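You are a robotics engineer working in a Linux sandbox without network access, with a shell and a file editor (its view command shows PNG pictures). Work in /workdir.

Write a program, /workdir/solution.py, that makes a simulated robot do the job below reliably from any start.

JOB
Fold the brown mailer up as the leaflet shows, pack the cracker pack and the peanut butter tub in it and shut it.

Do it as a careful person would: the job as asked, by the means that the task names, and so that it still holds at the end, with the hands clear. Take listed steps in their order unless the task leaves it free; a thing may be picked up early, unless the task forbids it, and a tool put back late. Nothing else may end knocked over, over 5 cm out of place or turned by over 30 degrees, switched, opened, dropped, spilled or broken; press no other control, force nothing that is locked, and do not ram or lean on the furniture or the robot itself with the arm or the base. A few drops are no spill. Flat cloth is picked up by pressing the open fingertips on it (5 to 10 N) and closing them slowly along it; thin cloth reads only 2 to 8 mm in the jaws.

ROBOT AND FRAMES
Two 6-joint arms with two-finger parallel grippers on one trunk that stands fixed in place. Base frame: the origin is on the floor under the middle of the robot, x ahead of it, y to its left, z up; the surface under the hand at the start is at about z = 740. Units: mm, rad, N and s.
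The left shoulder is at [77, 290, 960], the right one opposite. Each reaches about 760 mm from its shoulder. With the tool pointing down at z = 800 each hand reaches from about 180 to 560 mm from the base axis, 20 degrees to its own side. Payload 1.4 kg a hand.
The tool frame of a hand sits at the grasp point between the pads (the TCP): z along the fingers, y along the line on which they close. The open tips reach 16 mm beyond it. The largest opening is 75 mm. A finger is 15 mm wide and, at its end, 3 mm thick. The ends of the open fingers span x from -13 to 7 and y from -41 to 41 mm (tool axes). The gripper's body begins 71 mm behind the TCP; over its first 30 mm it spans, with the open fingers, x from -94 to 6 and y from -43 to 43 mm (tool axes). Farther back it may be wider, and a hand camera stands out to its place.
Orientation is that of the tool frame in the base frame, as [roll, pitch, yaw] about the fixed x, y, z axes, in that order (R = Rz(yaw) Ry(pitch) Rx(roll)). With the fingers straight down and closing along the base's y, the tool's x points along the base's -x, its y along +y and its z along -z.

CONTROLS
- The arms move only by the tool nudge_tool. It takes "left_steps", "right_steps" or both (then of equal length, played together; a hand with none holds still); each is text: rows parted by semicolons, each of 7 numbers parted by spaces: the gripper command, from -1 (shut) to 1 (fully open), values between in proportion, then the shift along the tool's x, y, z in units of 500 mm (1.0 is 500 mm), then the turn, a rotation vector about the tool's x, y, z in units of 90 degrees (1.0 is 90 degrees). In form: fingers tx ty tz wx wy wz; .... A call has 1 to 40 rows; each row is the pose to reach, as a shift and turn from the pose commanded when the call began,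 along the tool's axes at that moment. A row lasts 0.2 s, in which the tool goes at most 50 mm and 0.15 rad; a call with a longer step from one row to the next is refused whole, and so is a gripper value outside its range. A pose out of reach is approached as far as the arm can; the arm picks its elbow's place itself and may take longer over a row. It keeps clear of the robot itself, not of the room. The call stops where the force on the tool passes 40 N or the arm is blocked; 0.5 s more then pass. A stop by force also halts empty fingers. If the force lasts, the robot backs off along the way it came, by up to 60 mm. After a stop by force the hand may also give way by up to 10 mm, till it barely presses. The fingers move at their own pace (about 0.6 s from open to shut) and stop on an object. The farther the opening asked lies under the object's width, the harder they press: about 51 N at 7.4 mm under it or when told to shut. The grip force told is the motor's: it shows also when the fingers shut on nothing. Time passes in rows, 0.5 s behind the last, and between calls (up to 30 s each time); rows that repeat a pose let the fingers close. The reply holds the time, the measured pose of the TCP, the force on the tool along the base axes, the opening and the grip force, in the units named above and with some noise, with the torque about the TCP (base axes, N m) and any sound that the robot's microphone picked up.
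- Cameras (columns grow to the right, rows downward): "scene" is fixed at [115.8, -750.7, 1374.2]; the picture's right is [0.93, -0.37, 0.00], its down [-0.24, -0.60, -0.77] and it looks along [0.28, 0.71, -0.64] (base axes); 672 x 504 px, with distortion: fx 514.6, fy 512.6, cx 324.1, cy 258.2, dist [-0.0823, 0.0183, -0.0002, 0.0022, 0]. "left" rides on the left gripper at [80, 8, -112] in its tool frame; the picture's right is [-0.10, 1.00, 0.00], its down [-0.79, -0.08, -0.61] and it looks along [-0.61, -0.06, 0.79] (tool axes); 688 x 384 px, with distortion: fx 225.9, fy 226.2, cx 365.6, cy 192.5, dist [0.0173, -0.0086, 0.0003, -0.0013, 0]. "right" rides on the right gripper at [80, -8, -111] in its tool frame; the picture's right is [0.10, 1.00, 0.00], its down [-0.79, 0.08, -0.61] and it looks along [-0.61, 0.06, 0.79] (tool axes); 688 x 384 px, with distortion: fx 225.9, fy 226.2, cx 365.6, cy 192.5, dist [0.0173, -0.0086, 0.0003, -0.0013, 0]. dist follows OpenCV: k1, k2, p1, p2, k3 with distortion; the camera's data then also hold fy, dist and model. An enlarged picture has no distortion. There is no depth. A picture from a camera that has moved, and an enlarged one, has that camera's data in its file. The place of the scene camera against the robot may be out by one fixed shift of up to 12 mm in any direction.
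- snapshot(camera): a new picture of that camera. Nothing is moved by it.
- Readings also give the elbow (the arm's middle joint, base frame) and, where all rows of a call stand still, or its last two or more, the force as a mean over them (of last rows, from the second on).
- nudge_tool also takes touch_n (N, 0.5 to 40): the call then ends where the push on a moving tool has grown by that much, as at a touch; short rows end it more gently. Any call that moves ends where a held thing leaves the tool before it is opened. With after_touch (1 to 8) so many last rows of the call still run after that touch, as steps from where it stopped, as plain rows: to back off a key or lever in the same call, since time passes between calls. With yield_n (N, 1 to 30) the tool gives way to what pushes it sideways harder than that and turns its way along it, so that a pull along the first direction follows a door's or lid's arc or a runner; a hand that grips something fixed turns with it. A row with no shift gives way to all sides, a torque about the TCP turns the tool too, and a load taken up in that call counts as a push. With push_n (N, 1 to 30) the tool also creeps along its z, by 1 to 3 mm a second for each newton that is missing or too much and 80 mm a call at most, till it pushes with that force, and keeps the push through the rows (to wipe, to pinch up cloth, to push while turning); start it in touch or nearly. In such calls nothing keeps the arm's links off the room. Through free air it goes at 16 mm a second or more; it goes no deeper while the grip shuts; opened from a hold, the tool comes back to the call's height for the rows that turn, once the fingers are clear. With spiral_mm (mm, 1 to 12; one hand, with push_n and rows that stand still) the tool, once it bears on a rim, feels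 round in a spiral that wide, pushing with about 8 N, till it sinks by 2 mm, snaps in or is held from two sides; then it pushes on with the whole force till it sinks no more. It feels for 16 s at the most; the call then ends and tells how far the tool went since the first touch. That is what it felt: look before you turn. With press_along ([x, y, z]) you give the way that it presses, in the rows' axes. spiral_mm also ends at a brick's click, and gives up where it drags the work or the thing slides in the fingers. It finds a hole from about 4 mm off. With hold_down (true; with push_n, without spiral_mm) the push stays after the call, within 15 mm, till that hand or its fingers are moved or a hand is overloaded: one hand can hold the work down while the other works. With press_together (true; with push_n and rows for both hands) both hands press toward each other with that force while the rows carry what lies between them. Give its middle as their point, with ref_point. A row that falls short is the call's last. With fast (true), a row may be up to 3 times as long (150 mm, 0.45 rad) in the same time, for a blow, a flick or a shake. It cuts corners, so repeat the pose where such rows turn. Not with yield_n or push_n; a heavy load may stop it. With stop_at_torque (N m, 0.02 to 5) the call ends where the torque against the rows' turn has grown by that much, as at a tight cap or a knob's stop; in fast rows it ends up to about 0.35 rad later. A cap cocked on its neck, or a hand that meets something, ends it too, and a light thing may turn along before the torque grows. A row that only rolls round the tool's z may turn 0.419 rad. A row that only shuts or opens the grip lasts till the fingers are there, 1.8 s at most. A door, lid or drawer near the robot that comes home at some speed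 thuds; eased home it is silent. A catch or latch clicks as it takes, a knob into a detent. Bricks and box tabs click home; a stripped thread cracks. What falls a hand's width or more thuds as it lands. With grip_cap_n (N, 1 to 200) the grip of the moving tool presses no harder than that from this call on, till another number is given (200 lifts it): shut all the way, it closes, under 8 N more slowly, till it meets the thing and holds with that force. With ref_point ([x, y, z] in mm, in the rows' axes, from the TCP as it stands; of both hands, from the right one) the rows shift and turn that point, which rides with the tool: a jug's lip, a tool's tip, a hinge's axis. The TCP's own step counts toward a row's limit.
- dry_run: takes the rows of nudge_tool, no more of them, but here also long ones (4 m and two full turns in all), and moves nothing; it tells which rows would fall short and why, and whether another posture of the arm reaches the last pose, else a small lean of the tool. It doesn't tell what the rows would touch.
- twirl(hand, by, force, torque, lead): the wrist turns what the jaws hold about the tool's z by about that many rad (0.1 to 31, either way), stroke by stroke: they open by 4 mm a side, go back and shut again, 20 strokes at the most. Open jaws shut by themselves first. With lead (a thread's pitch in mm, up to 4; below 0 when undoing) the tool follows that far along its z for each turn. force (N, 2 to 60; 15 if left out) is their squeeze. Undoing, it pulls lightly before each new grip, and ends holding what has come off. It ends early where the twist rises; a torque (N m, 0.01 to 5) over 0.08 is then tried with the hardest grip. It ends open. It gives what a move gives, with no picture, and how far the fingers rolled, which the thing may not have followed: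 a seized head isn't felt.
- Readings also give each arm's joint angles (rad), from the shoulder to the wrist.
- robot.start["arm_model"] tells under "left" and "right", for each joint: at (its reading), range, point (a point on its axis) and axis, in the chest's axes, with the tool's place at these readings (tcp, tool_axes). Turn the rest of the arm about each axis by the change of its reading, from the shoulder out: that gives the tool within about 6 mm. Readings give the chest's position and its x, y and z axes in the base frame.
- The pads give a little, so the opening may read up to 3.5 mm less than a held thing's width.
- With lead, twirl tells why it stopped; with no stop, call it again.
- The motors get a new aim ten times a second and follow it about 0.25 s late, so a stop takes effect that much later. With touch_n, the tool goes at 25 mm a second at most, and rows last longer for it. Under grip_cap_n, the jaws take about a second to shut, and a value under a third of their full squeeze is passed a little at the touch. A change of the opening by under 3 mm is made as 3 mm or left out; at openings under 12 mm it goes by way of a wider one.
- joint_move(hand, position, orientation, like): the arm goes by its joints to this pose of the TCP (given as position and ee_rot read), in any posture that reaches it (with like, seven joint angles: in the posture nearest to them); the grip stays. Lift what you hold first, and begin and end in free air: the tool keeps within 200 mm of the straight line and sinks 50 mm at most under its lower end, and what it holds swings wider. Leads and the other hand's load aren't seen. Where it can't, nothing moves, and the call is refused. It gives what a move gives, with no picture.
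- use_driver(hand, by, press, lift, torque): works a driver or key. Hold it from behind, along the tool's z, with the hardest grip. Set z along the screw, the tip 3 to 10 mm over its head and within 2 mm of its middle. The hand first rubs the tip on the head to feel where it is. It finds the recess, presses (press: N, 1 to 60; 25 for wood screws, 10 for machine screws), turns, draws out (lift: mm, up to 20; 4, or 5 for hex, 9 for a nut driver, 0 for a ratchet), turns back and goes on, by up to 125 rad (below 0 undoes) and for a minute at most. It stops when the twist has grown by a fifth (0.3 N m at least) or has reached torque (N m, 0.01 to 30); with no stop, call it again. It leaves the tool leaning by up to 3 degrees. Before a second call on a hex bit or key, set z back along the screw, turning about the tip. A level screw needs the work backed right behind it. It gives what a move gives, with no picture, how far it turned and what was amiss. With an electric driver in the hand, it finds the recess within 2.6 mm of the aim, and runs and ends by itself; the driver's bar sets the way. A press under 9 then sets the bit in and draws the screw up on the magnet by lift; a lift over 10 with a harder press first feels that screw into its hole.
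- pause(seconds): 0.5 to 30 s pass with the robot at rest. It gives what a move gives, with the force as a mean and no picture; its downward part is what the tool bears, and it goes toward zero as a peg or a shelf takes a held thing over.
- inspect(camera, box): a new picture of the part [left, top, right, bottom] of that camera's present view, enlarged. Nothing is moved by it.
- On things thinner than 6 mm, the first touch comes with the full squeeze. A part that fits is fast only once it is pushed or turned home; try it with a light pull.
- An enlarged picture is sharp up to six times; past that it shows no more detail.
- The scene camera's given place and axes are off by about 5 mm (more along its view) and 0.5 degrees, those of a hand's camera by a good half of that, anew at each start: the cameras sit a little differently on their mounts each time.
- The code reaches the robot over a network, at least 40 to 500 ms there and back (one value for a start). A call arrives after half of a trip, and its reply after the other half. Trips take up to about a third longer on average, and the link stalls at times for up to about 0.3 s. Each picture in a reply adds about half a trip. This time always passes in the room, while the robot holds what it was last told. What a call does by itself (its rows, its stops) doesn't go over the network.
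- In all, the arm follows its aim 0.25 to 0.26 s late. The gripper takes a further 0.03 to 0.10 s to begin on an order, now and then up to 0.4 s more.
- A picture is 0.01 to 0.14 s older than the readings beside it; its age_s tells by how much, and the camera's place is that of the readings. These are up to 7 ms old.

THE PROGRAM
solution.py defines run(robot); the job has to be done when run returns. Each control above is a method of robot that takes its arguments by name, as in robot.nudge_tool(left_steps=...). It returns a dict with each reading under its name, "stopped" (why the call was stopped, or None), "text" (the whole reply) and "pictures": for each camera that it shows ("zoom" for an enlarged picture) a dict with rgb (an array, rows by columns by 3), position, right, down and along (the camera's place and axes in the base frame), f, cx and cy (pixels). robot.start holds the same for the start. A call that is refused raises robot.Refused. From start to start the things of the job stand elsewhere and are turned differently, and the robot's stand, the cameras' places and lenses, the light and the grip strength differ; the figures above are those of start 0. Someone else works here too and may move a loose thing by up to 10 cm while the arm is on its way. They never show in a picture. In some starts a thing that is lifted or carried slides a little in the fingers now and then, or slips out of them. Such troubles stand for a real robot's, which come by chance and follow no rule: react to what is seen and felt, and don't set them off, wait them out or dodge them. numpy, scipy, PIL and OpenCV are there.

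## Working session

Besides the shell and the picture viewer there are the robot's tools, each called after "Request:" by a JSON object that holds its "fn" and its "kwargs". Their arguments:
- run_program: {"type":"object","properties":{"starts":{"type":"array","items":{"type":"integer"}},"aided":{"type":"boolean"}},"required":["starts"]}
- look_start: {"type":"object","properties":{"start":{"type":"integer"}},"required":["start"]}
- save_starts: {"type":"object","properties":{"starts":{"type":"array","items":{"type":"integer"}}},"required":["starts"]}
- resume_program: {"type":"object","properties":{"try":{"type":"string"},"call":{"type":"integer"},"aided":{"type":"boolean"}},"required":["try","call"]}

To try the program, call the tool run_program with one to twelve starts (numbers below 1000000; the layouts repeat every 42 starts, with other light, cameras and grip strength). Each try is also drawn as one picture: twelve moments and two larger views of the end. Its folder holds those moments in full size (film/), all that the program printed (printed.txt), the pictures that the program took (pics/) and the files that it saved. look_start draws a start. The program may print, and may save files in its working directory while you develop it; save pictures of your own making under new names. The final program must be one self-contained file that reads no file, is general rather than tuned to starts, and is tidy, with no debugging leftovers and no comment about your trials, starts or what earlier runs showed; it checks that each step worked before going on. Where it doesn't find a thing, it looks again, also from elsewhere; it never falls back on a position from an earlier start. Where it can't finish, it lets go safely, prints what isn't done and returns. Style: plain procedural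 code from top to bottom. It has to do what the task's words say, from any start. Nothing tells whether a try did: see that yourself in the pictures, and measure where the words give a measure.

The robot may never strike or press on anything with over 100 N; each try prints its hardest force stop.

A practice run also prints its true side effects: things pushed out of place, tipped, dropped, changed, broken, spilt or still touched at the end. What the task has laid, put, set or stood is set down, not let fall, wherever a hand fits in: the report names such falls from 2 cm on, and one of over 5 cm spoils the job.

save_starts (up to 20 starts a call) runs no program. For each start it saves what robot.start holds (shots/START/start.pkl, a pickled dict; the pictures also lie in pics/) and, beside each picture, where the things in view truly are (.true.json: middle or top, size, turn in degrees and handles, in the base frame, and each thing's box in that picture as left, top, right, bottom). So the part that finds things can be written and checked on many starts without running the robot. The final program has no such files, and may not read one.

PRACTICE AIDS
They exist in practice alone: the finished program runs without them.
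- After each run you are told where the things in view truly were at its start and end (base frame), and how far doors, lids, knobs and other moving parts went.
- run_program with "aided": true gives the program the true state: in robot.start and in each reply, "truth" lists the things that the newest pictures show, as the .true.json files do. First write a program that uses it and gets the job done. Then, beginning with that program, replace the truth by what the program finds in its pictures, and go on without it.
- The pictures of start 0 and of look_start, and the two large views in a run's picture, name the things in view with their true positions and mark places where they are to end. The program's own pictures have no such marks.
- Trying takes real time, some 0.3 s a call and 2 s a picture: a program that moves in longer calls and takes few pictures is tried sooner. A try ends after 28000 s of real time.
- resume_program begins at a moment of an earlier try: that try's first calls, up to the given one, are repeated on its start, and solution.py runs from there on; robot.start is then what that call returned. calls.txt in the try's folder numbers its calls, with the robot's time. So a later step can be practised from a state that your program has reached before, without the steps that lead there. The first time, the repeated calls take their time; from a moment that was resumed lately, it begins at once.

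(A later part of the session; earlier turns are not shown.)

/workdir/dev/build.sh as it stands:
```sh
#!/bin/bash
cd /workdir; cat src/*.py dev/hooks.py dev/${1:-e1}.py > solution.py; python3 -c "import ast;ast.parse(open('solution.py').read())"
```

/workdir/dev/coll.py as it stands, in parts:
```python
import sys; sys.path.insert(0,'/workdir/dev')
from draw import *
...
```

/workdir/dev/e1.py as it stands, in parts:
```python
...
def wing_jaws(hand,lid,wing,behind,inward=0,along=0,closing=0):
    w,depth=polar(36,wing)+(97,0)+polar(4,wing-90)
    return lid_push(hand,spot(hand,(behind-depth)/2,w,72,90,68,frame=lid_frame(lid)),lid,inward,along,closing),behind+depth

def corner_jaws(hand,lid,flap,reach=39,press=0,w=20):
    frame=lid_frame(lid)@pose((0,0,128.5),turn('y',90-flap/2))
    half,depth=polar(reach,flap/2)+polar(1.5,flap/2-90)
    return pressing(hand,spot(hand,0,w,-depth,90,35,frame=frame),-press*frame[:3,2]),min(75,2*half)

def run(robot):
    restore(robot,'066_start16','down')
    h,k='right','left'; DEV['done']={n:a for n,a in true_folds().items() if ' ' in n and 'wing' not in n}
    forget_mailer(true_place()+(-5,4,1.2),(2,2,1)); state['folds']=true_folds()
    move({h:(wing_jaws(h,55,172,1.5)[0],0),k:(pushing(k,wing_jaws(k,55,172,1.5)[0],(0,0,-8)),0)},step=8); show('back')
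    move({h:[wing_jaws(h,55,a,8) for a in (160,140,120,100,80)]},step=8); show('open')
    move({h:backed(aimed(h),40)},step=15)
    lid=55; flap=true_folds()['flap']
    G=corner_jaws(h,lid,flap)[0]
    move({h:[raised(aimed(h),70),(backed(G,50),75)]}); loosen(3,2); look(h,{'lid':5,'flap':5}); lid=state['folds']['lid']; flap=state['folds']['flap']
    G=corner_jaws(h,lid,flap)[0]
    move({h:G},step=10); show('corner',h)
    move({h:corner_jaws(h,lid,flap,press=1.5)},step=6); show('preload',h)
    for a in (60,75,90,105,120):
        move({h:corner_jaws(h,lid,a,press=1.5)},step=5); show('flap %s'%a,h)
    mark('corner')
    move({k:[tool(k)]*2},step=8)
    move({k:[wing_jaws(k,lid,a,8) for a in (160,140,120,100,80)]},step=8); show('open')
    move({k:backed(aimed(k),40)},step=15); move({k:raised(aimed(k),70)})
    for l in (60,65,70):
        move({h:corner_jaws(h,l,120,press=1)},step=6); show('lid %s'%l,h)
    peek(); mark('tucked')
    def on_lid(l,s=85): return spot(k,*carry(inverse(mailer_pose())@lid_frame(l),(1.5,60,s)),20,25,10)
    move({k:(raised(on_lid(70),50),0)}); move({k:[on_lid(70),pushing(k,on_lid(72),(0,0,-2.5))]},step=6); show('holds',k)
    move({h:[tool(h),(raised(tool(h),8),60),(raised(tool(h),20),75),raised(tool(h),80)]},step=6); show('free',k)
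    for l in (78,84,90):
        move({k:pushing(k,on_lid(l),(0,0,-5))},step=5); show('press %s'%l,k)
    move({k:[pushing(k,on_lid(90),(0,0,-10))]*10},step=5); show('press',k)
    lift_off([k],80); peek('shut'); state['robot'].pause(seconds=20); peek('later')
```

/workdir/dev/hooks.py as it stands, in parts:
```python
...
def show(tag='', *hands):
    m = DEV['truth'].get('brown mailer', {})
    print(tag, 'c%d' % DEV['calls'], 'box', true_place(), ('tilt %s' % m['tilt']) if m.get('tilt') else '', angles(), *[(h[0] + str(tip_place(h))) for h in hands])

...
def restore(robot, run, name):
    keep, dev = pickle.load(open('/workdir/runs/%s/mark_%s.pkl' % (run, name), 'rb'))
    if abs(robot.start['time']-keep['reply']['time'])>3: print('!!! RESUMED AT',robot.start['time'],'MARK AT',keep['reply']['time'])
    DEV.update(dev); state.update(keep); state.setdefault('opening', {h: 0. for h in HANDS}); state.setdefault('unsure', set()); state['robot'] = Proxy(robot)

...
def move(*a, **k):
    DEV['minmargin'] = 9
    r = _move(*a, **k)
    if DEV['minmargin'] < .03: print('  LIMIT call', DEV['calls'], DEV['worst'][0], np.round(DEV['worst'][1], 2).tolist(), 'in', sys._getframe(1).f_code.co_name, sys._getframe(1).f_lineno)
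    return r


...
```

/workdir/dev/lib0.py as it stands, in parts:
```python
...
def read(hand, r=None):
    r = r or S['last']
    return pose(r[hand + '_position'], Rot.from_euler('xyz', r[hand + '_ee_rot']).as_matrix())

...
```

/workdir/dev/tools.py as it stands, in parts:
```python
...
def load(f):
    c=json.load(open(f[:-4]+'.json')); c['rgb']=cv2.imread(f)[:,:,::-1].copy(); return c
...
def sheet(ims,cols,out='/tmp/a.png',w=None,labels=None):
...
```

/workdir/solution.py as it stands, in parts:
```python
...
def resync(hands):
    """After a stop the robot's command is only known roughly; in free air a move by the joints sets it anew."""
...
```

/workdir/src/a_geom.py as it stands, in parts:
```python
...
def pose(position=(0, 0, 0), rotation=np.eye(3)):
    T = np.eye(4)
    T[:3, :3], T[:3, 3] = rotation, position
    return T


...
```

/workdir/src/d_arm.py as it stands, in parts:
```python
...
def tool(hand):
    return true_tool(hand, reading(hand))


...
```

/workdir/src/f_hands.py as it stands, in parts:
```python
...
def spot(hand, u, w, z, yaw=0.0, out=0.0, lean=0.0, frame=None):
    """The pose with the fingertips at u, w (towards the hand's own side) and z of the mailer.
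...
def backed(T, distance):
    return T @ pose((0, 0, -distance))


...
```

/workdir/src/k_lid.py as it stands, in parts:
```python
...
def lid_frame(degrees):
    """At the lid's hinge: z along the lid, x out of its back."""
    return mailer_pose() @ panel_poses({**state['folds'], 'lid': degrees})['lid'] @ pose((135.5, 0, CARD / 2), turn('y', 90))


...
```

Request:
{"fn": "resume_program", "kwargs": {"try": "066_start16", "call": 308, "aided": true}}

```text
start 16: the program ran to its end; ended at 612 s after 31 calls; force stops 0; side effects: none; picture: runs/067_start16/film.png
truly, at the start (base frame, mm): brown mailer middle [317.0, -63.0, 741.0], turned -121.0 degrees; cracker pack middle [428.0, -468.0, 749.0], turned 176.0 degrees; brown mailer inside top [321.0, -65.0, 743.0], turned -121.0 degrees; peanut butter tub middle [460.0, 274.0, 752.0], turned -111.0 degrees; brown mailer left front ear middle [302.0, 104.0, 741.0], turned to -0.0 degrees (shut 90.0, open 0.0); brown mailer left outer wall middle [392.0, 60.0, 741.0], turned to 0.0 degrees (shut 90.0, open 0.0); brown mailer left wall top middle [411.0, 92.0, 741.0], turned to 0.0 degrees (shut 90.0, open 0.0); brown mailer left inner wall middle [431.0, 124.0, 741.0], turned to 0.0 degrees (shut 90.0, open 0.0); brown mailer front wall middle [231.0, -10.0, 741.0], turned to 0.0 degrees (shut 90.0, open 0.0); brown mailer right outer wall middle [243.0, -185.0, 741.0], turned to 0.0 degrees (shut 90.0, open 0.0); brown mailer right back ear middle [333.0, -230.0, 741.0], turned to 0.0 degrees (shut 90.0, open 0.0); brown mailer left back ear middle [473.0, 1.0, 741.0], turned to 0.0 degrees (shut 90.0, open 0.0); brown mailer right wall top middle [223.0, -217.0, 741.0],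 turned to 0.0 degrees (shut 90.0, open 0.0); brown mailer right inner wall middle [204.0, -249.0, 741.0], turned to 0.0 degrees (shut 90.0, open 0.0); brown mailer right front ear middle [162.0, -126.0, 741.0], turned to -0.0 degrees (shut 90.0, open 0.0); brown mailer back wall middle [404.0, -115.0, 741.0], turned to -0.0 degrees (shut 90.0, open 0.0)
truly, at the end (base frame, mm): brown mailer middle [400.0, 37.0, 741.0], turned -64.0 degrees; cracker pack middle [428.0, -468.0, 749.0], turned 176.0 degrees; brown mailer inside top [403.0, 39.0, 743.0], turned -64.0 degrees; peanut butter tub middle [460.0, 274.0, 752.0], turned -111.0 degrees; brown mailer tuck flap middle [335.0, 6.0, 874.0], turned to 51.8 degrees (shut 90.0, open 0.0); brown mailer lid middle [410.0, 42.0, 847.0], turned to 54.8 degrees (shut 90.0, open 0.0); brown mailer left lid wing middle [356.0, 117.0, 827.0], turned to 103.1 degrees (shut 90.0, open 0.0); brown mailer right lid wing middle [436.0, -47.0, 826.0], turned to 102.6 degrees (shut 90.0, open 0.0); brown mailer left wall top middle [353.0, 132.0, 811.0], turned to 80.7 degrees (shut 90.0, open 0.0); brown mailer right wall top middle [446.0, -57.0, 811.0], turned to 81.1 degrees (shut 90.0, open 0.0); brown mailer front wall middle [340.0, 8.0, 776.0], turned to 91.1 degrees (shut 90.0, open 0.0); brown mailer left inner wall middle [355.0, 128.0, 778.0], turned to 98.6 degrees (shut 90.0, open 0.0); brown mailer right front ear middle [414.0, -73.0, 774.0], turned to 89.6 degrees (shut 90.0, open 0.0); brown mailer left outer wall middle [352.0, 135.0, 776.0], turned to 89.7 degrees (shut 90.0, open 0.0); brown mailer back wall middle [459.0, 66.0, 776.0], turned to 91.1 degrees (shut 90.0, open 0.0); brown mailer right inner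 wall middle [444.0, -54.0, 778.0], turned to 98.2 degrees (shut 90.0, open 0.0)
truly, parts that move: brown mailer left front ear turns from 90 (shut) to 0 (open) degrees: -0 at the start, -0 to 89.6 on the way, 89.6 at the end; brown mailer left outer wall turns from 90 (shut) to 0 (open) degrees: 0 at the start, 0 to 89.7 on the way, 89.7 at the end; brown mailer left wall top turns from 90 (shut) to 0 (open) degrees: 0 at the start, 0 to 80.7 on the way, 80.7 at the end; brown mailer left inner wall turns from 90 (shut) to 0 (open) degrees: 0 at the start, 0 to 99.2 on the way, 98.6 at the end; brown mailer front wall turns from 90 (shut) to 0 (open) degrees: 0 at the start, 0 to 91.1 on the way, 91.1 at the end; brown mailer right outer wall turns from 90 (shut) to 0 (open) degrees: 0 at the start, 0 to 89.7 on the way, 89.7 at the end; brown mailer right back ear turns from 90 (shut) to 0 (open) degrees: 0 at the start, 0 to 0 on the way, 0 at the end; brown mailer left back ear turns from 90 (shut) to 0 (open) degrees: 0 at the start, 0 to 0 on the way, 0 at the end
back c309 box [402. -28.   4.]  F~90 B=91 L=57 T=44 lw=172 rw=172
open c310 box [404. -30.   5.]  F~90 B=91 L=58 T=44 lw=172 rw=103
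  LIMIT call 311 right [-0.09, 0.4, 2.55, -0.34, 0.25, -2.04] in run 1259
  LIMIT call 312 right [-0.09, 0.11, 2.49, 0.02, 0.25, -2.03] in run 1262
  look 313 right ok sup 0.60 surp 5 est-true [-9.7  9.   2.1] L=59(58) T=42(44)
corner c314 box [405. -30.   5.]  F=90 B=91 L=58 T=45 lw=172 rw=103 r[-43.4  21.  128.1]
preload c315 box [405. -30.   5.]  F=90 B=91 L=58 T=47 lw=172 rw=103 r[-42.9  20.3 127. ]
flap 60 c316 box [405. -30.   5.]  F=90 B=91 L=58 T=63 lw=172 rw=103 r[-41.9  20.1 121.3]
flap 75 c317 box [405. -30.   5.]  F=90 B=91 L=59 T=77 lw=172 rw=103 r[-40.6  18.8 117.5]
flap 90 c318 box [405. -30.   5.]  F=90 B=91 L=59 T=90 lw=172 rw=103 r[-38.3  18.  115.2]
flap 105 c319 box [405. -31.   6.]  F=90 B=91 L=59 T=103 lw=172 rw=103 r[-35.2  18.3 112.6]
flap 120 c320 box [406. -31.   6.] tilt 1 F=90 B=91 L=61 T=115 lw=172 rw=103 r[-31.2  18.6 112.6]
MARK corner call 320 t=562
  LIMIT call 322 left [0.34, 0.73, 2.83, -1.72, 0.82, -1.25] in run 1270
open c322 box [418. -11.  15.]  F=90 B=91 L=63 T=94 lw=116 rw=103
lid 60 c325 box [408.  36.  24.]  F=90 B=91 L=66 T=71 lw=103 rw=103 r[-25.8  14.7 113.3]
lid 65 c326 box [410.  35.  25.]  F=90 B=91 L=70 T=71 lw=103 rw=103 r[-27.3  17.8 103.6]
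lid 70 c327 box [410.  35.  25.]  F=90 B=91 L=74 T=71 lw=103 rw=103 r[-29.8  17.5  94.3]
PEEK  c328 box [410.  35.  25.]  F=90 B=91 L=74 T=71 lw=103 rw=103
MARK tucked call 328 t=572
holds c330 box [410.  35.  25.]  F=90 B=91 L=76 T=66 lw=103 rw=103 l[-14.4  60.7  97.4]
free c331 box [410.  35.  25.]  F=90 B=91 L=76 T=65 lw=103 rw=103 l[-14.5  60.5  97.5]
press 78 c332 box [406.  39.  25.]  F=90 B=91 L=84 T=64 lw=103 rw=103 l[-20.9  66.9  82.7]
press 84 c333 box [406.  39.  25.]  F=90 B=91 L=86 T=56 lw=103 rw=103 l[-21.2  66.5  79.3]
press 90 c334 box [406.  39.  25.]  F=91 B=91 L=87 T=53 lw=103 rw=103 l[-21.9  66.1  77.3]
press c335 box [406.  39.  25.]  F=91 B=91 L=87 T=47 lw=103 rw=103 l[-22.1  67.   76. ]
PEEK shut c337 box [400.  37.  26.]  F=91 B=91 L=55 T=52 lw=103 rw=103
PEEK later c339 box [400.  37.  26.]  F=91 B=91 L=55 T=52 lw=103 rw=103
```

```bash
cd /workdir; python3 - <<'E'
s=open('dev/e1.py').read()
a=s.index("    restore(robot"); b=s.index("    for l in (60,65,70)")
s=s[:a]+'''    restore(robot,'067_start16','corner')
    h,k='right','left'
    move({h:corner_jaws(h,50,120,press=1),k:(wing_jaws(k,50,172,1.5)[0],0)},step=6); show('50')
    move({k:[tool(k)]*2},step=8)
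    T=tool(k); up=lid_frame(50)[:3,0]
    move({k:[(pose(-up*3)@T,14),(pose(-up*8)@T,28),(pose(-up*8)@backed(T,25),28),(pose(-up*8)@backed(T,55),28)]},step=8); show('open')
    move({k:spot(k,-20,190,170,40,40,15)})
'''+s[b:]
s=s.replace("for l in (60,65,70)","for l in (56,62,66,70)")
open('dev/e1.py','w').write(s)
E
dev/build.sh
```

```text
(no output)
```

Request:
{"fn": "resume_program", "kwargs": {"try": "067_start16", "call": 320, "aided": true}}

```text
start 16: the program ran to its end; ended at 613 s after 20 calls; force stops 0; side effects: none; picture: runs/068_start16/film.png
truly, at the start (base frame, mm): brown mailer middle [317.0, -63.0, 741.0], turned -121.0 degrees; cracker pack middle [428.0, -468.0, 749.0], turned 176.0 degrees; brown mailer inside top [321.0, -65.0, 743.0], turned -121.0 degrees; peanut butter tub middle [460.0, 274.0, 752.0], turned -111.0 degrees; brown mailer left front ear middle [302.0, 104.0, 741.0], turned to -0.0 degrees (shut 90.0, open 0.0); brown mailer left outer wall middle [392.0, 60.0, 741.0], turned to 0.0 degrees (shut 90.0, open 0.0); brown mailer left wall top middle [411.0, 92.0, 741.0], turned to 0.0 degrees (shut 90.0, open 0.0); brown mailer left inner wall middle [431.0, 124.0, 741.0], turned to 0.0 degrees (shut 90.0, open 0.0); brown mailer front wall middle [231.0, -10.0, 741.0], turned to 0.0 degrees (shut 90.0, open 0.0); brown mailer right outer wall middle [243.0, -185.0, 741.0], turned to 0.0 degrees (shut 90.0, open 0.0); brown mailer right back ear middle [333.0, -230.0, 741.0], turned to 0.0 degrees (shut 90.0, open 0.0); brown mailer left back ear middle [473.0, 1.0, 741.0], turned to 0.0 degrees (shut 90.0, open 0.0); brown mailer right wall top middle [223.0, -217.0, 741.0], turned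 to 0.0 degrees (shut 90.0, open 0.0); brown mailer right inner wall middle [204.0, -249.0, 741.0], turned to 0.0 degrees (shut 90.0, open 0.0); brown mailer right front ear middle [162.0, -126.0, 741.0], turned to -0.0 degrees (shut 90.0, open 0.0); brown mailer back wall middle [404.0, -115.0, 741.0], turned to -0.0 degrees (shut 90.0, open 0.0)
truly, at the end (base frame, mm): brown mailer middle [420.0, -26.0, 741.0], turned -83.0 degrees; cracker pack middle [428.0, -468.0, 749.0], turned 176.0 degrees; peanut butter tub middle [460.0, 274.0, 752.0], turned -111.0 degrees; brown mailer left wall top middle [407.0, 79.0, 811.0], turned to 80.3 degrees (shut 90.0, open 0.0); brown mailer lid middle [420.0, -26.0, 808.0], turned to 90.9 degrees (shut 90.0, open 0.0); brown mailer left lid wing middle [409.0, 65.0, 783.0], turned to 103.1 degrees (shut 90.0, open 0.0); brown mailer left inner wall middle [407.0, 75.0, 778.0], turned to 99.0 degrees (shut 90.0, open 0.0); brown mailer left outer wall middle [407.0, 82.0, 776.0], turned to 89.7 degrees (shut 90.0, open 0.0); brown mailer right wall top middle [433.0, -130.0, 811.0], turned to 81.1 degrees (shut 90.0, open 0.0); brown mailer front wall middle [354.0, -34.0, 776.0], turned to 89.2 degrees (shut 90.0, open 0.0); brown mailer tuck flap middle [357.0, -34.0, 775.0], turned to 88.7 degrees (shut 90.0, open 0.0); brown mailer right lid wing middle [432.0, -116.0, 783.0], turned to 102.9 degrees (shut 90.0, open 0.0); brown mailer right front ear middle [397.0, -135.0, 775.0], turned to 89.6 degrees (shut 90.0, open 0.0); brown mailer right inner wall middle [433.0, -126.0, 778.0], turned to 98.3 degrees (shut 90.0, open 0.0); brown mailer right outer wall middle [434.0, -133.0, 776.0], turned to 89.7 degrees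 (shut 90.0, open 0.0); brown mailer back wall middle [486.0, -17.0, 776.0], turned to 91.1 degrees (shut 90.0, open 0.0)
truly, parts that move: brown mailer left front ear turns from 90 (shut) to 0 (open) degrees: -0 at the start, -0 to 89.6 on the way, 89.6 at the end; brown mailer left outer wall turns from 90 (shut) to 0 (open) degrees: 0 at the start, 0 to 89.7 on the way, 89.7 at the end; brown mailer left wall top turns from 90 (shut) to 0 (open) degrees: 0 at the start, 0 to 80.3 on the way, 80.3 at the end; brown mailer left inner wall turns from 90 (shut) to 0 (open) degrees: 0 at the start, 0 to 99.1 on the way, 99 at the end; brown mailer front wall turns from 90 (shut) to 0 (open) degrees: 0 at the start, 0 to 89.5 on the way, 89.2 at the end; brown mailer right outer wall turns from 90 (shut) to 0 (open) degrees: 0 at the start, 0 to 89.7 on the way, 89.7 at the end; brown mailer right back ear turns from 90 (shut) to 0 (open) degrees: 0 at the start, 0 to 89.6 on the way, 89.6 at the end; brown mailer left back ear turns from 90 (shut) to 0 (open) degrees: 0 at the start, 0 to 89.6 on the way, 89.6 at the end
50 c321 box [416. -37.   8.]  F=90 B~91 L=53 T=114 lw=172 rw=103
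open c323 box [417. -37.   7.]  F=90 B~91 L=53 T=113 lw=103 rw=103
lid 56 c325 box [419. -34.   7.]  F=90 B=91 L=60 T=111 lw=103 rw=103 r[-21.8  22.1 113.8]
lid 62 c326 box [419. -33.   7.]  F=90 B=91 L=65 T=110 lw=103 rw=103 r[-25.7  21.8 104.9]
lid 66 c327 box [420. -33.   7.]  F=90 B=91 L=68 T=108 lw=103 rw=103 r[-28.1  21.4 100.5]
lid 70 c328 box [422. -31.   7.]  F=90 B=91 L=71 T=105 lw=103 rw=103 r[-29.   20.   94.1]
PEEK  c329 box [422. -31.   7.]  F=90 B=91 L=71 T=105 lw=103 rw=103
MARK tucked call 329 t=576
holds c331 box [424. -31.   7.]  F=90 B~91 L=76 T=100 lw=103 rw=103 l[-14.3  59.2  98.7]
free c332 box [424. -31.   7.]  F=90 B=91 L=77 T=100 lw=103 rw=103 l[-14.5  59.1  98. ]
press 78 c333 box [420. -26.   7.]  F=90 B=91 L=86 T=94 lw=103 rw=103 l[-20.6  65.   81.1]
press 84 c334 box [420. -26.   7.]  F=89 B=91 L=90 T=90 lw=103 rw=103 l[-20.9  65.   73.4]
press 90 c335 box [420. -26.   7.]  F=89 B=91 L=91 T=89 lw=103 rw=103 l[-21.4  65.2  70.1]
press c336 box [420. -26.   7.]  F=89 B=91 L=91 T=89 lw=103 rw=103 l[-21.3  66.1  68.9]
PEEK shut c338 box [420. -26.   7.]  F=89 B~91 L=91 T=89 lw=103 rw=103
PEEK later c340 box [420. -26.   7.]  F=89 B~91 L=91 T=89 lw=103 rw=103
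```

View /workdir/runs/068_start16/film.png

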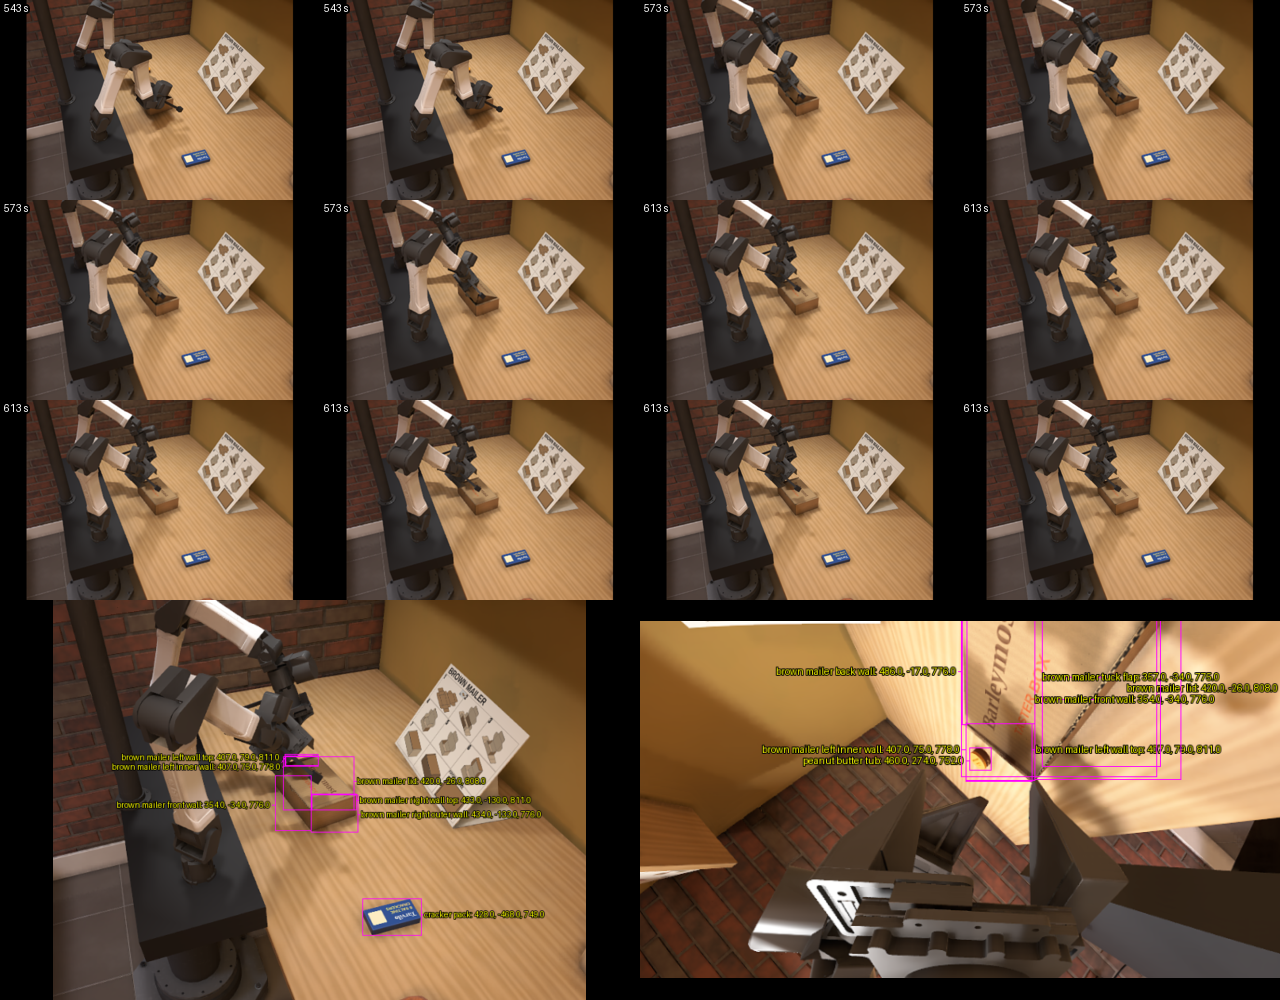

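```bash
cd /workdir
cp dev/e1.py dev/lid_068.py; cp runs/066_start16/solution.py dev/lid_066_solution.py
```

```text
(no output)
```

```bash
cd /workdir; cat > /tmp/t5.py <<'E'
import json,glob,numpy as np
for s in range(20):
    T={}
    for f in glob.glob('shots/%d/pics/*.true.json'%s):
        t=json.load(open(f)); t=t['things'] if isinstance(t,dict) else t
        for x in t: T[x['name']]=x
    m=T['brown mailer']; p=T.get('cracker pack'); b=T.get('peanut butter tub')
    print(s,'box',m['centre'][:2],(m['yaw']+270)%360-180,'pack',p and (p['centre'][:2],p['yaw']),'tub',b and b['centre'][:2], 'gap',p and b and b['centre'][1]-p['centre'][1], [n for n in T if 'mailer' not in n and n not in('cracker pack','peanut butter tub')])
print(p,b)
E
python3 /tmp/t5.py; sed -n '/def run/,$p' runs/049_start16/solution.py; echo -----; sed -n '/def run/,$p' runs/031_start16/solution.py
```

```text
0 box [274.0, -44.0] -1.0 pack ([374.0, -379.0], 118.0) tub [359.0, 306.0] gap 685.0 []
1 box [350.0, 84.0] 2.0 pack ([416.0, -354.0], 106.0) tub [471.0, 325.0] gap 679.0 []
2 box [322.0, 39.0] -18.0 pack ([401.0, -286.0], 57.0) tub [427.0, 340.0] gap 626.0 []
3 box [360.0, -91.0] 13.0 pack ([471.0, -479.0], 159.0) tub [479.0, 244.0] gap 723.0 []
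4 box [376.0, 96.0] -8.0 pack ([528.0, -313.0], 111.0) tub [520.0, 369.0] gap 682.0 []
5 box [361.0, 54.0] 14.0 pack ([479.0, -313.0], -153.0) tub [466.0, 395.0] gap 708.0 []
6 box [390.0, 78.0] -9.0 pack ([444.0, -242.0], -5.0) tub [437.0, 383.0] gap 625.0 []
7 box [313.0, 48.0] 21.0 pack ([407.0, -247.0], 20.0) tub [392.0, 415.0] gap 662.0 []
8 box [440.0, -165.0] -37.0 pack ([516.0, -529.0], -79.0) tub [531.0, 210.0] gap 739.0 []
9 box [321.0, -8.0] 24.0 pack ([422.0, -429.0], 114.0) tub [402.0, 274.0] gap 703.0 []
10 box [309.0, -25.0] 32.0 pack ([426.0, -326.0], 179.0) tub [395.0, 332.0] gap 658.0 []
11 box [426.0, 3.0] 33.0 pack ([443.0, -452.0], -103.0) tub [451.0, 248.0] gap 700.0 []
12 box [365.0, -39.0] -33.0 pack ([425.0, -411.0], 67.0) tub [357.0, 249.0] gap 660.0 ['orange t-shirt']
13 box [415.0, 16.0] 18.0 pack ([529.0, -336.0], 128.0) tub [468.0, 410.0] gap 746.0 []
14 box [380.0, -71.0] 11.0 pack ([527.0, -400.0], -108.0) tub [514.0, 230.0] gap 630.0 ['orange t-shirt']
15 box [282.0, 111.0] 1.0 pack ([382.0, -316.0], -173.0) tub [363.0, 412.0] gap 728.0 ['orange t-shirt']
16 box [317.0, -63.0] -31.0 pack ([428.0, -468.0], 176.0) tub [460.0, 274.0] gap 742.0 []
17 box [325.0, 25.0] 11.0 pack ([478.0, -321.0], 4.0) tub [433.0, 307.0] gap 628.0 []
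18 box [443.0, 67.0] 39.0 pack ([488.0, -254.0], 137.0) tub [482.0, 360.0] gap 614.0 []
19 box [282.0, 46.0] 5.0 pack ([388.0, -326.0], 55.0) tub [380.0, 394.0] gap 720.0 []
{'name': 'cracker pack', 'centre': [388.0, -326.0, 749.0], 'size': [112.0, 56.0, 19.0], 'yaw': 55.0, 'tilt': 0, 'foot_top_z': [740.0, 759.0], 'box': [-3, 104, 91, 173]} {'name': 'peanut butter tub', 'centre': [380.0, 394.0, 752.0], 'size': [52.0, 52.0, 24.0], 'yaw': -118.0, 'tilt': 0, 'foot_top_z': [740.0, 764.0], 'box': [487, 117, 535, 158]}
def run(robot):
    restore(robot,'047_start16','front')
    D={'left back ear':4,'right back ear':4,'back':6,'left front ear':12,'right front ear':12,'front':8}
    state['folds'].update({'left front ear':-40,'right front ear':-40,'front':90}); loosen(4,2)
    move({'right':(spot('right',-40,150,120,50,20,0),0)})
    lift_off(['left'],110); move({'left':spot('left',-40,150,120,50,20)})
    look('right',D); look('left',D)
    for h in ('right','left'):
        o=other(h)
        hold_front_wall(o); brief('held',o)
        fold_front_ear(h); brief('ear',h)
        let_go(o,30); lift_off([o],60); show()
    move({k:(spot(k,-40,150,120,50,20,0),0) for k in HANDS})
    state['folds'].update({'left front ear':92,'right front ear':92}); loosen(3,2)
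    look('left',D); look('right',D); show()
    mark('fronts')
    D={'back':6,'front':4}
    h='right'
    for g in HANDS: move({g:(spot(g,-20,170,120,20,20,0),36)})
    print(take_back_ear('right',0)); turn_back_wall('right',62,5); brief('62','right')
    loosen(2,1); look('left',D)
    print(take_back_ear('left',3)); let_go('right',36); move({'right':[raised(tool('right'),45),spot('right',-20,200,130,0,20,15)]},step=20)
    turn_back_wall('left',89,15); brief('90','left')
    loosen(2,1); look('right',D); show()
    mark('kept')
    keep=aimed('left')
    pivot=mailer_pose()@pose((0,108,0))
    move({'left':pivot@pose(rotation=turn('x',-5))@inverse(pivot)@keep},step=5); brief('roll','left')
    move({h:[jaws(h,275,90,0,35,5),jaws(h,272,22,0,35,5)]},step=25)
    move({h:[jaws(h,265,7,0,35,5),jaws(h,234,7,0,35,5)]},step=8); brief('under',h)
    move({'left':keep,h:jaws(h,232,20,0,35,5)},step=5); brief('down',h)
    for k in [(228,45,10,35,10),(212,75,40,35,15),(190,100,60,35,25),(160,118,75,35,30),(125,125,75,35,30),(95,120,75,35,30)]:
        move({h:jaws(h,*k)},step=8); brief(k[:2],h)
    mark('up')
    for k in [(75,105,75,35,30),(62,85,70,30,30),(57,66,64,20,30),(60,50,58,12,30,0,2),(68,38,50,5,30,0,3),(75,30,42,0,30,0,4),(83,24,32,-3,30,0,5),(92,21,20,-3,30,0,6),(100,18,8,-3,30,0,6)]:
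        move({h:jaws(h,*k)},step=6,grip_cap_n=15); brief(k[:2],h); print('    ',state['reply'][h+'_opening'],state['reply'][h+'_grip_force'])
    print(set_grip(h,0)); brief('sq',h)
    print(set_grip(h,40)); brief('open',h)
    lift_off([h],90)
    peek()
-----
def run(robot):
    restore(robot,'028_start16','pre')
    state['folds']['back']=36; state['x'][66]+=35; loosen(12,6)
    move({k:(spot(k,0,140,120,30,10,10),0) for k in HANDS})
    D={'left back ear':4,'right back ear':4,'back':6}
    look('left',D); look('right',D)
    hold_floor('left')
    fold_front_wall('right'); show('front'); state['folds']['front']=90
    mark('front')
    fold_front_ear('right'); show('ear')
    lift_off(['left'],100); move({k:spot(k,-20,140,110,60,20) for k in HANDS})
    hold_floor('right')
    fold_front_ear('left'); show('ear')
    lift_off(['right'],100)
    move({k:(spot(k,30,140,130,10,10,0),0) for k in HANDS})
    state['folds'].update({'left front ear':91,'right front ear':91}); D.update({'left front ear':8,'right front ear':8,'front':6}); loosen(3,2)
    look('left',D); look('right',D); show()
    mark('fronts')
```

```bash
cd /workdir; for r in 032 033 047 053 058 061; do echo "----- $r"; sed -n '/^def run/,$p' runs/${r}_start16/solution.py; done; sed -n '/^def fold_back_ear/,/^def about/p' runs/031_start16/solution.py;  sed -n '/^def scoop/,/^$/p' runs/031_start16/solution.py
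```

```text
----- 032
def run(robot):
    restore(robot,'028_start16','pre')
    state['folds']['back']=36; state['x'][66]+=35; loosen(12,6)
    move({k:(spot(k,0,140,120,30,10,10),0) for k in HANDS})
    D={'left back ear':4,'right back ear':4,'back':6}
    look('left',D); look('right',D)
    h='right'
    def at(s, z):
        return spot(h, -s, 70, z, 90, np.interp(s, (70, 130), (25, 8)), np.interp(s, (100, 135), (0, -13)))
    def rep(tag):
        print(tag,DEV['calls'],'tip',tip_place(h),'lag',lag(h),'dq',np.degrees(joints_for(h,state['command'][h])-joints_for(h,reading(h))),'q',np.round(joints_for(h,reading(h)),2).tolist(), state['reply'][h+'_wrist_force'])
    move({h:at(144,95)}); rep('a'); move({h:at(145,16)},step=25); rep('b')
    move({h:at(144,95)}); rep('a')
    hold_floor('left'); rep('held')
    move({h:at(145,16)},step=25); rep('b')
    print(state['reply']['text'])
----- 033
def run(robot):
    restore(robot,'028_start16','pre')
    state['folds']['back']=36; state['x'][66]+=35; loosen(12,6)
    move({k:(spot(k,0,140,120,30,10,10),0) for k in HANDS})
    print(lag('left'),lag('right'))
    resync('left'); resync('right'); print(state['reply']['text'])
    print(lag('left'),lag('right'))
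    D={'left back ear':4,'right back ear':4,'back':6}
    look('left',D); look('right',D)
    mark('pre')
    hold_floor('left')
    fold_front_wall('right'); show('front'); state['folds']['front']=90
    mark('front')
    fold_front_ear('right'); show('ear')
    lift_off(['left'],100); move({k:spot(k,-20,140,110,60,20) for k in HANDS})
    hold_floor('right')
    fold_front_ear('left'); show('ear')
    lift_off(['right'],100)
    move({k:(spot(k,30,140,130,10,10,0),0) for k in HANDS})
    state['folds'].update({'left front ear':91,'right front ear':91}); D.update({'left front ear':8,'right front ear':8,'front':6}); loosen(3,2)
    look('left',D); look('right',D); show()
    mark('fronts')
----- 047
def run(robot):
    restore(robot,'033_start16','pre')
    move({'left':spot('left',0,220,130,30,10,10)})
    prise('right',spot('right',-101,50,1.5,90,0,2.2),'front',50); show('prised')
    loosen(3,1); state['folds']['front']=18; look('right',{'front':10})
    move({'right':(spot('right',-100,90,110,90,20),0)})
    hold_floor('left')
    mark('held')
    fold_front_wall('right',18,10); show('front'); state['folds']['front']=90
    mark('front')
    state['robot'].pause(seconds=20); show('later')
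----- 053
def run(robot):
    restore(robot,'049_start16','kept')
    h='right'
    T=about_back_crease(tool('left'),-6)
    point=carry(inverse(T)@mailer_pose(),(52,105,0))
    move({'left':pressing('left',T,(0,0,-15),point)},step=5); brief('eased','left')
    keep=aimed('left')
    pivot=mailer_pose()@pose((0,108,0))
    move({'left':pivot@pose(rotation=turn('x',-5))@inverse(pivot)@keep},step=5)
    O=lambda *k,**kw: finger(h,1,*k,**kw)
    move({h:[O(280,90,75,40),O(275,22,75,40)]},step=25)
    move({h:[O(268,5,75,40),O(234,5,75,40)]},step=8); pr('under',h,1)
    move({'left':keep,h:O(234,18,75,40)},step=5); pr('down',h,1)
    for R,a,out in [(127,22,40),(124,45,40),(114,65,35),(100,80,27),(90,89,20)]:
        w,z=polar(R,a)+(108.3,1.5)
        move({h:O(w,z,75,out,inward=3*np.sin(np.radians(a)))},step=8); pr((R,a),h,1)
    dz=90-ftip(h,1)[2]
    move({h:raised(aimed(h),dz)},step=5); pr('fix',h,1)
    mark('up')
    for w,z,i,d in [(105,88,6,6),(101,86,8,12),(96,83,7,14),(92,77,4,15),(91,70,1,15),(91,64,0,15)]:
        move({h:O(w,z,75,20,inward=i,down=d)},step=6); pr((w,z),h,1)
    move({h:[O(92,72,75,20),O(105,90,75,20),O(150,90,75,30),O(175,110,75,30),O(180,160,75,30)]},step=10); pr('rel',h,1)
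    mark('creased')
    peek()
    I=lambda *k,**kw: finger(h,-1,*k,**kw)
    move({h:[I(200,160,40,35),I(190,100,40,35)]},step=20)
    for k in [(150,100,60,35),(110,108,70,35),(75,100,70,35),(60,76,66,25),(58,58,60,15),(64,42,52,5),(74,30,42,0),(84,24,30,0),(92,21,20,0),(98,20,13,0)]:
        move({h:I(*k,down=2)},step=7); pr(k[:2],h,-1)
    mark('in')
    print(set_grip(h,0)); brief('sq',h)
    let_go(h,40); brief('open',h)
    lift_off([h],90)
    peek()
----- 058
def run(robot):
    restore(robot,'057_start16','pressed')
    state['folds'].update({'right outer':90,'right top':81,'right inner':98,'back':86,'front':86,'lid':-6}); loosen(3,3)
    look('right')
    hold_side_wall('right'); brief('held','right')
    let_go('left',30); brief('free','left')
    move({'left':[raised(tool('left'),50),spot('left',-10,190,130,0,20,20)]},step=20); show()
    loosen(2,2); look('left',{'back':4,'lid':5})
    mark('second')
    h='left'
    raise_side(h); pr('up',h,1)
    break_top_crease(h); pr('rel',h,1)
    roll_inner_wall(h); pr('in',h,-1); print(tab(h))
    print('clicks',seat_tabs(h))
    let_go(h,35); let_go('right',35); lift_off(HANDS,75); print(tab(h))
    move({k:spot(k,-20,150,140,20,20,15) for k in HANDS})
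    state['folds'].update({'left outer':90,'left top':81,'left inner':98}); loosen(3,3)
    for k in HANDS: look(k,{'back':4,'lid':5,'front':4})
    mark('tray')
    peek()
----- 061
def run(robot):
    restore(robot,'059_start16','broken')
    h='left'; state['reply']=robot.start; state['command'][h]=reading(h); DEV['calls']=222
    for o in (9,8.5,8,7,6,5):
        g(14,200); g(o)
    g(14); g(7.5)
    T=tool(h)
    for f in (8,14,20,25):
        move({h:pushing(h,T,(0,0,-f))},step=4); pr(f,h,0); print(tab(h))
    let_go(h,35); print(tab(h)); let_go('right',35); lift_off(HANDS,75); print(tab(h))
    move({k:spot(k,-20,150,140,20,20,15) for k in HANDS})
    state['folds'].update({'left outer':90,'left top':81,'left inner':98}); loosen(3,3)
    for k in HANDS: resync(k); look(k,{'back':4,'lid':5,'front':4})
    mark('tray')
    peek()
def fold_back_ear(hand):
    """Folds a back ear right over onto its wall, from where it springs back to upright."""
    holder, hold = other(hand), spot(other(hand), 95, 18, CARD, 10, 22)
    move({holder: (raised(hold, 80), 0), hand: (spot(hand, 95, 185, 80), 0)})
    look(hand)
    press_down({holder: hold}, 18)
    around = scoop(hand, lambda w, z: spot(hand, 95, w, z, out=np.interp(w, (60, 110), (15, 0))), 166.5, 61.5)
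    if around:
        flat = spot(hand, 95, 62, 6, out=15)
        move({hand: tip_over(around, 61.5) + [around(degrees, 45) for degrees in range(95, 160, 15)]
              + [flat, pushing(hand, flat, (0, 0, -4))]}, step=7)
        move({hand: [flat, spot(hand, 95, 64, 40, out=10), spot(hand, 95, 80, 85)]}, step=15)
    else:
        lift_off([hand], 80)
    lift_off([holder], 85)


def about_back_crease(T, degrees):
def scoop(hand, at, edge, length):
    """Presses the side of the shut fingers against a flat panel's edge and carries it up by friction.
```

```bash
cd /workdir; cat > /tmp/t6.py <<'E'
import sys; sys.path.insert(0,'/workdir/dev')
from tools import *
ims=[];lab=[]
for name in ('cracker pack','peanut butter tub'):
  for s in range(20):
    best=None
    for f in glob.glob('shots/%d/pics/*.true.json'%s):
        t=json.load(open(f)); t=t['things'] if isinstance(t,dict) else t
        for x in t:
            if x['name']==name:
                b=x['box']; sc=(b[2]-b[0])*(b[3]-b[1])*(1 if 'scene' not in f else .3)*(1 if b[0]>0 and b[2]<688 and b[1]>0 else .3)
                if best is None or sc>best[0]: best=(sc,f,b)
    im=cv2.imread(best[1].replace('.true.json','.png'))[:,:,::-1]; b=best[2]
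    c=((b[0]+b[2])/2,(b[1]+b[3])/2); r=int(max(b[2]-b[0],b[3]-b[1])*.75)
    ims.append(cv2.resize(cv2.getRectSubPix(np.ascontiguousarray(im),(2*r,2*r),c),(128,128),interpolation=cv2.INTER_CUBIC)); lab.append('%d%s'%(s,os.path.basename(best[1])[4]))
sheet(ims,10,labels=lab)
E
python3 /tmp/t6.py
```

```text
Traceback (most recent call last):
  File "/tmp/t6.py", line 11, in <module>
    b=x['box']; sc=(b[2]-b[0])*(b[3]-b[1])*(1 if 'scene' not in f else .3)*(1 if b[0]>0 and b[2]<688 and b[1]>0 else .3)
      ~^^^^^^^
KeyError: 'box'
```

View /tmp/a.png

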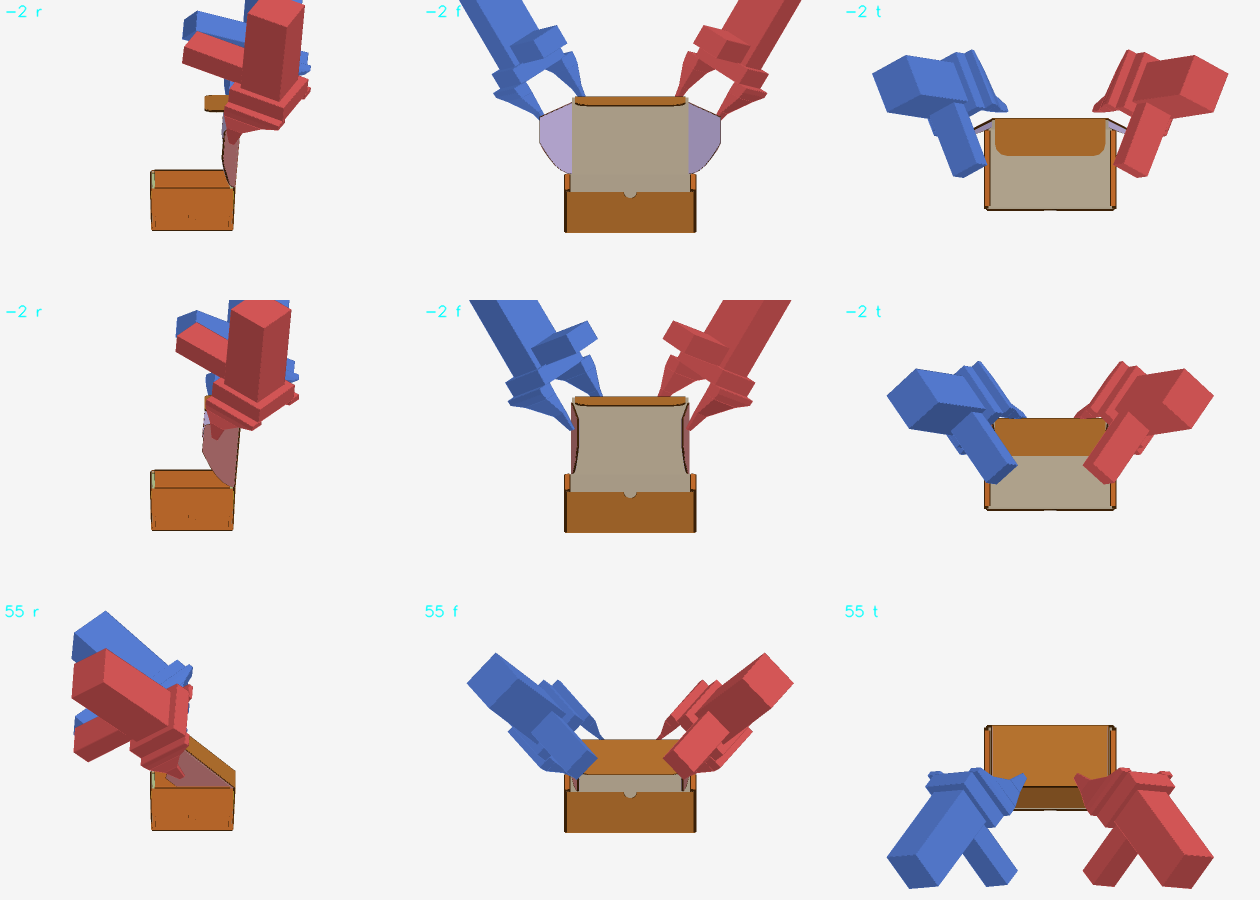

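```bash
cd /workdir; sed -i "s/if x\['name'\]==name:/if x['name']==name and 'box' in x:/" /tmp/t6.py; python3 /tmp/t6.py
```

```text
(no output)
```

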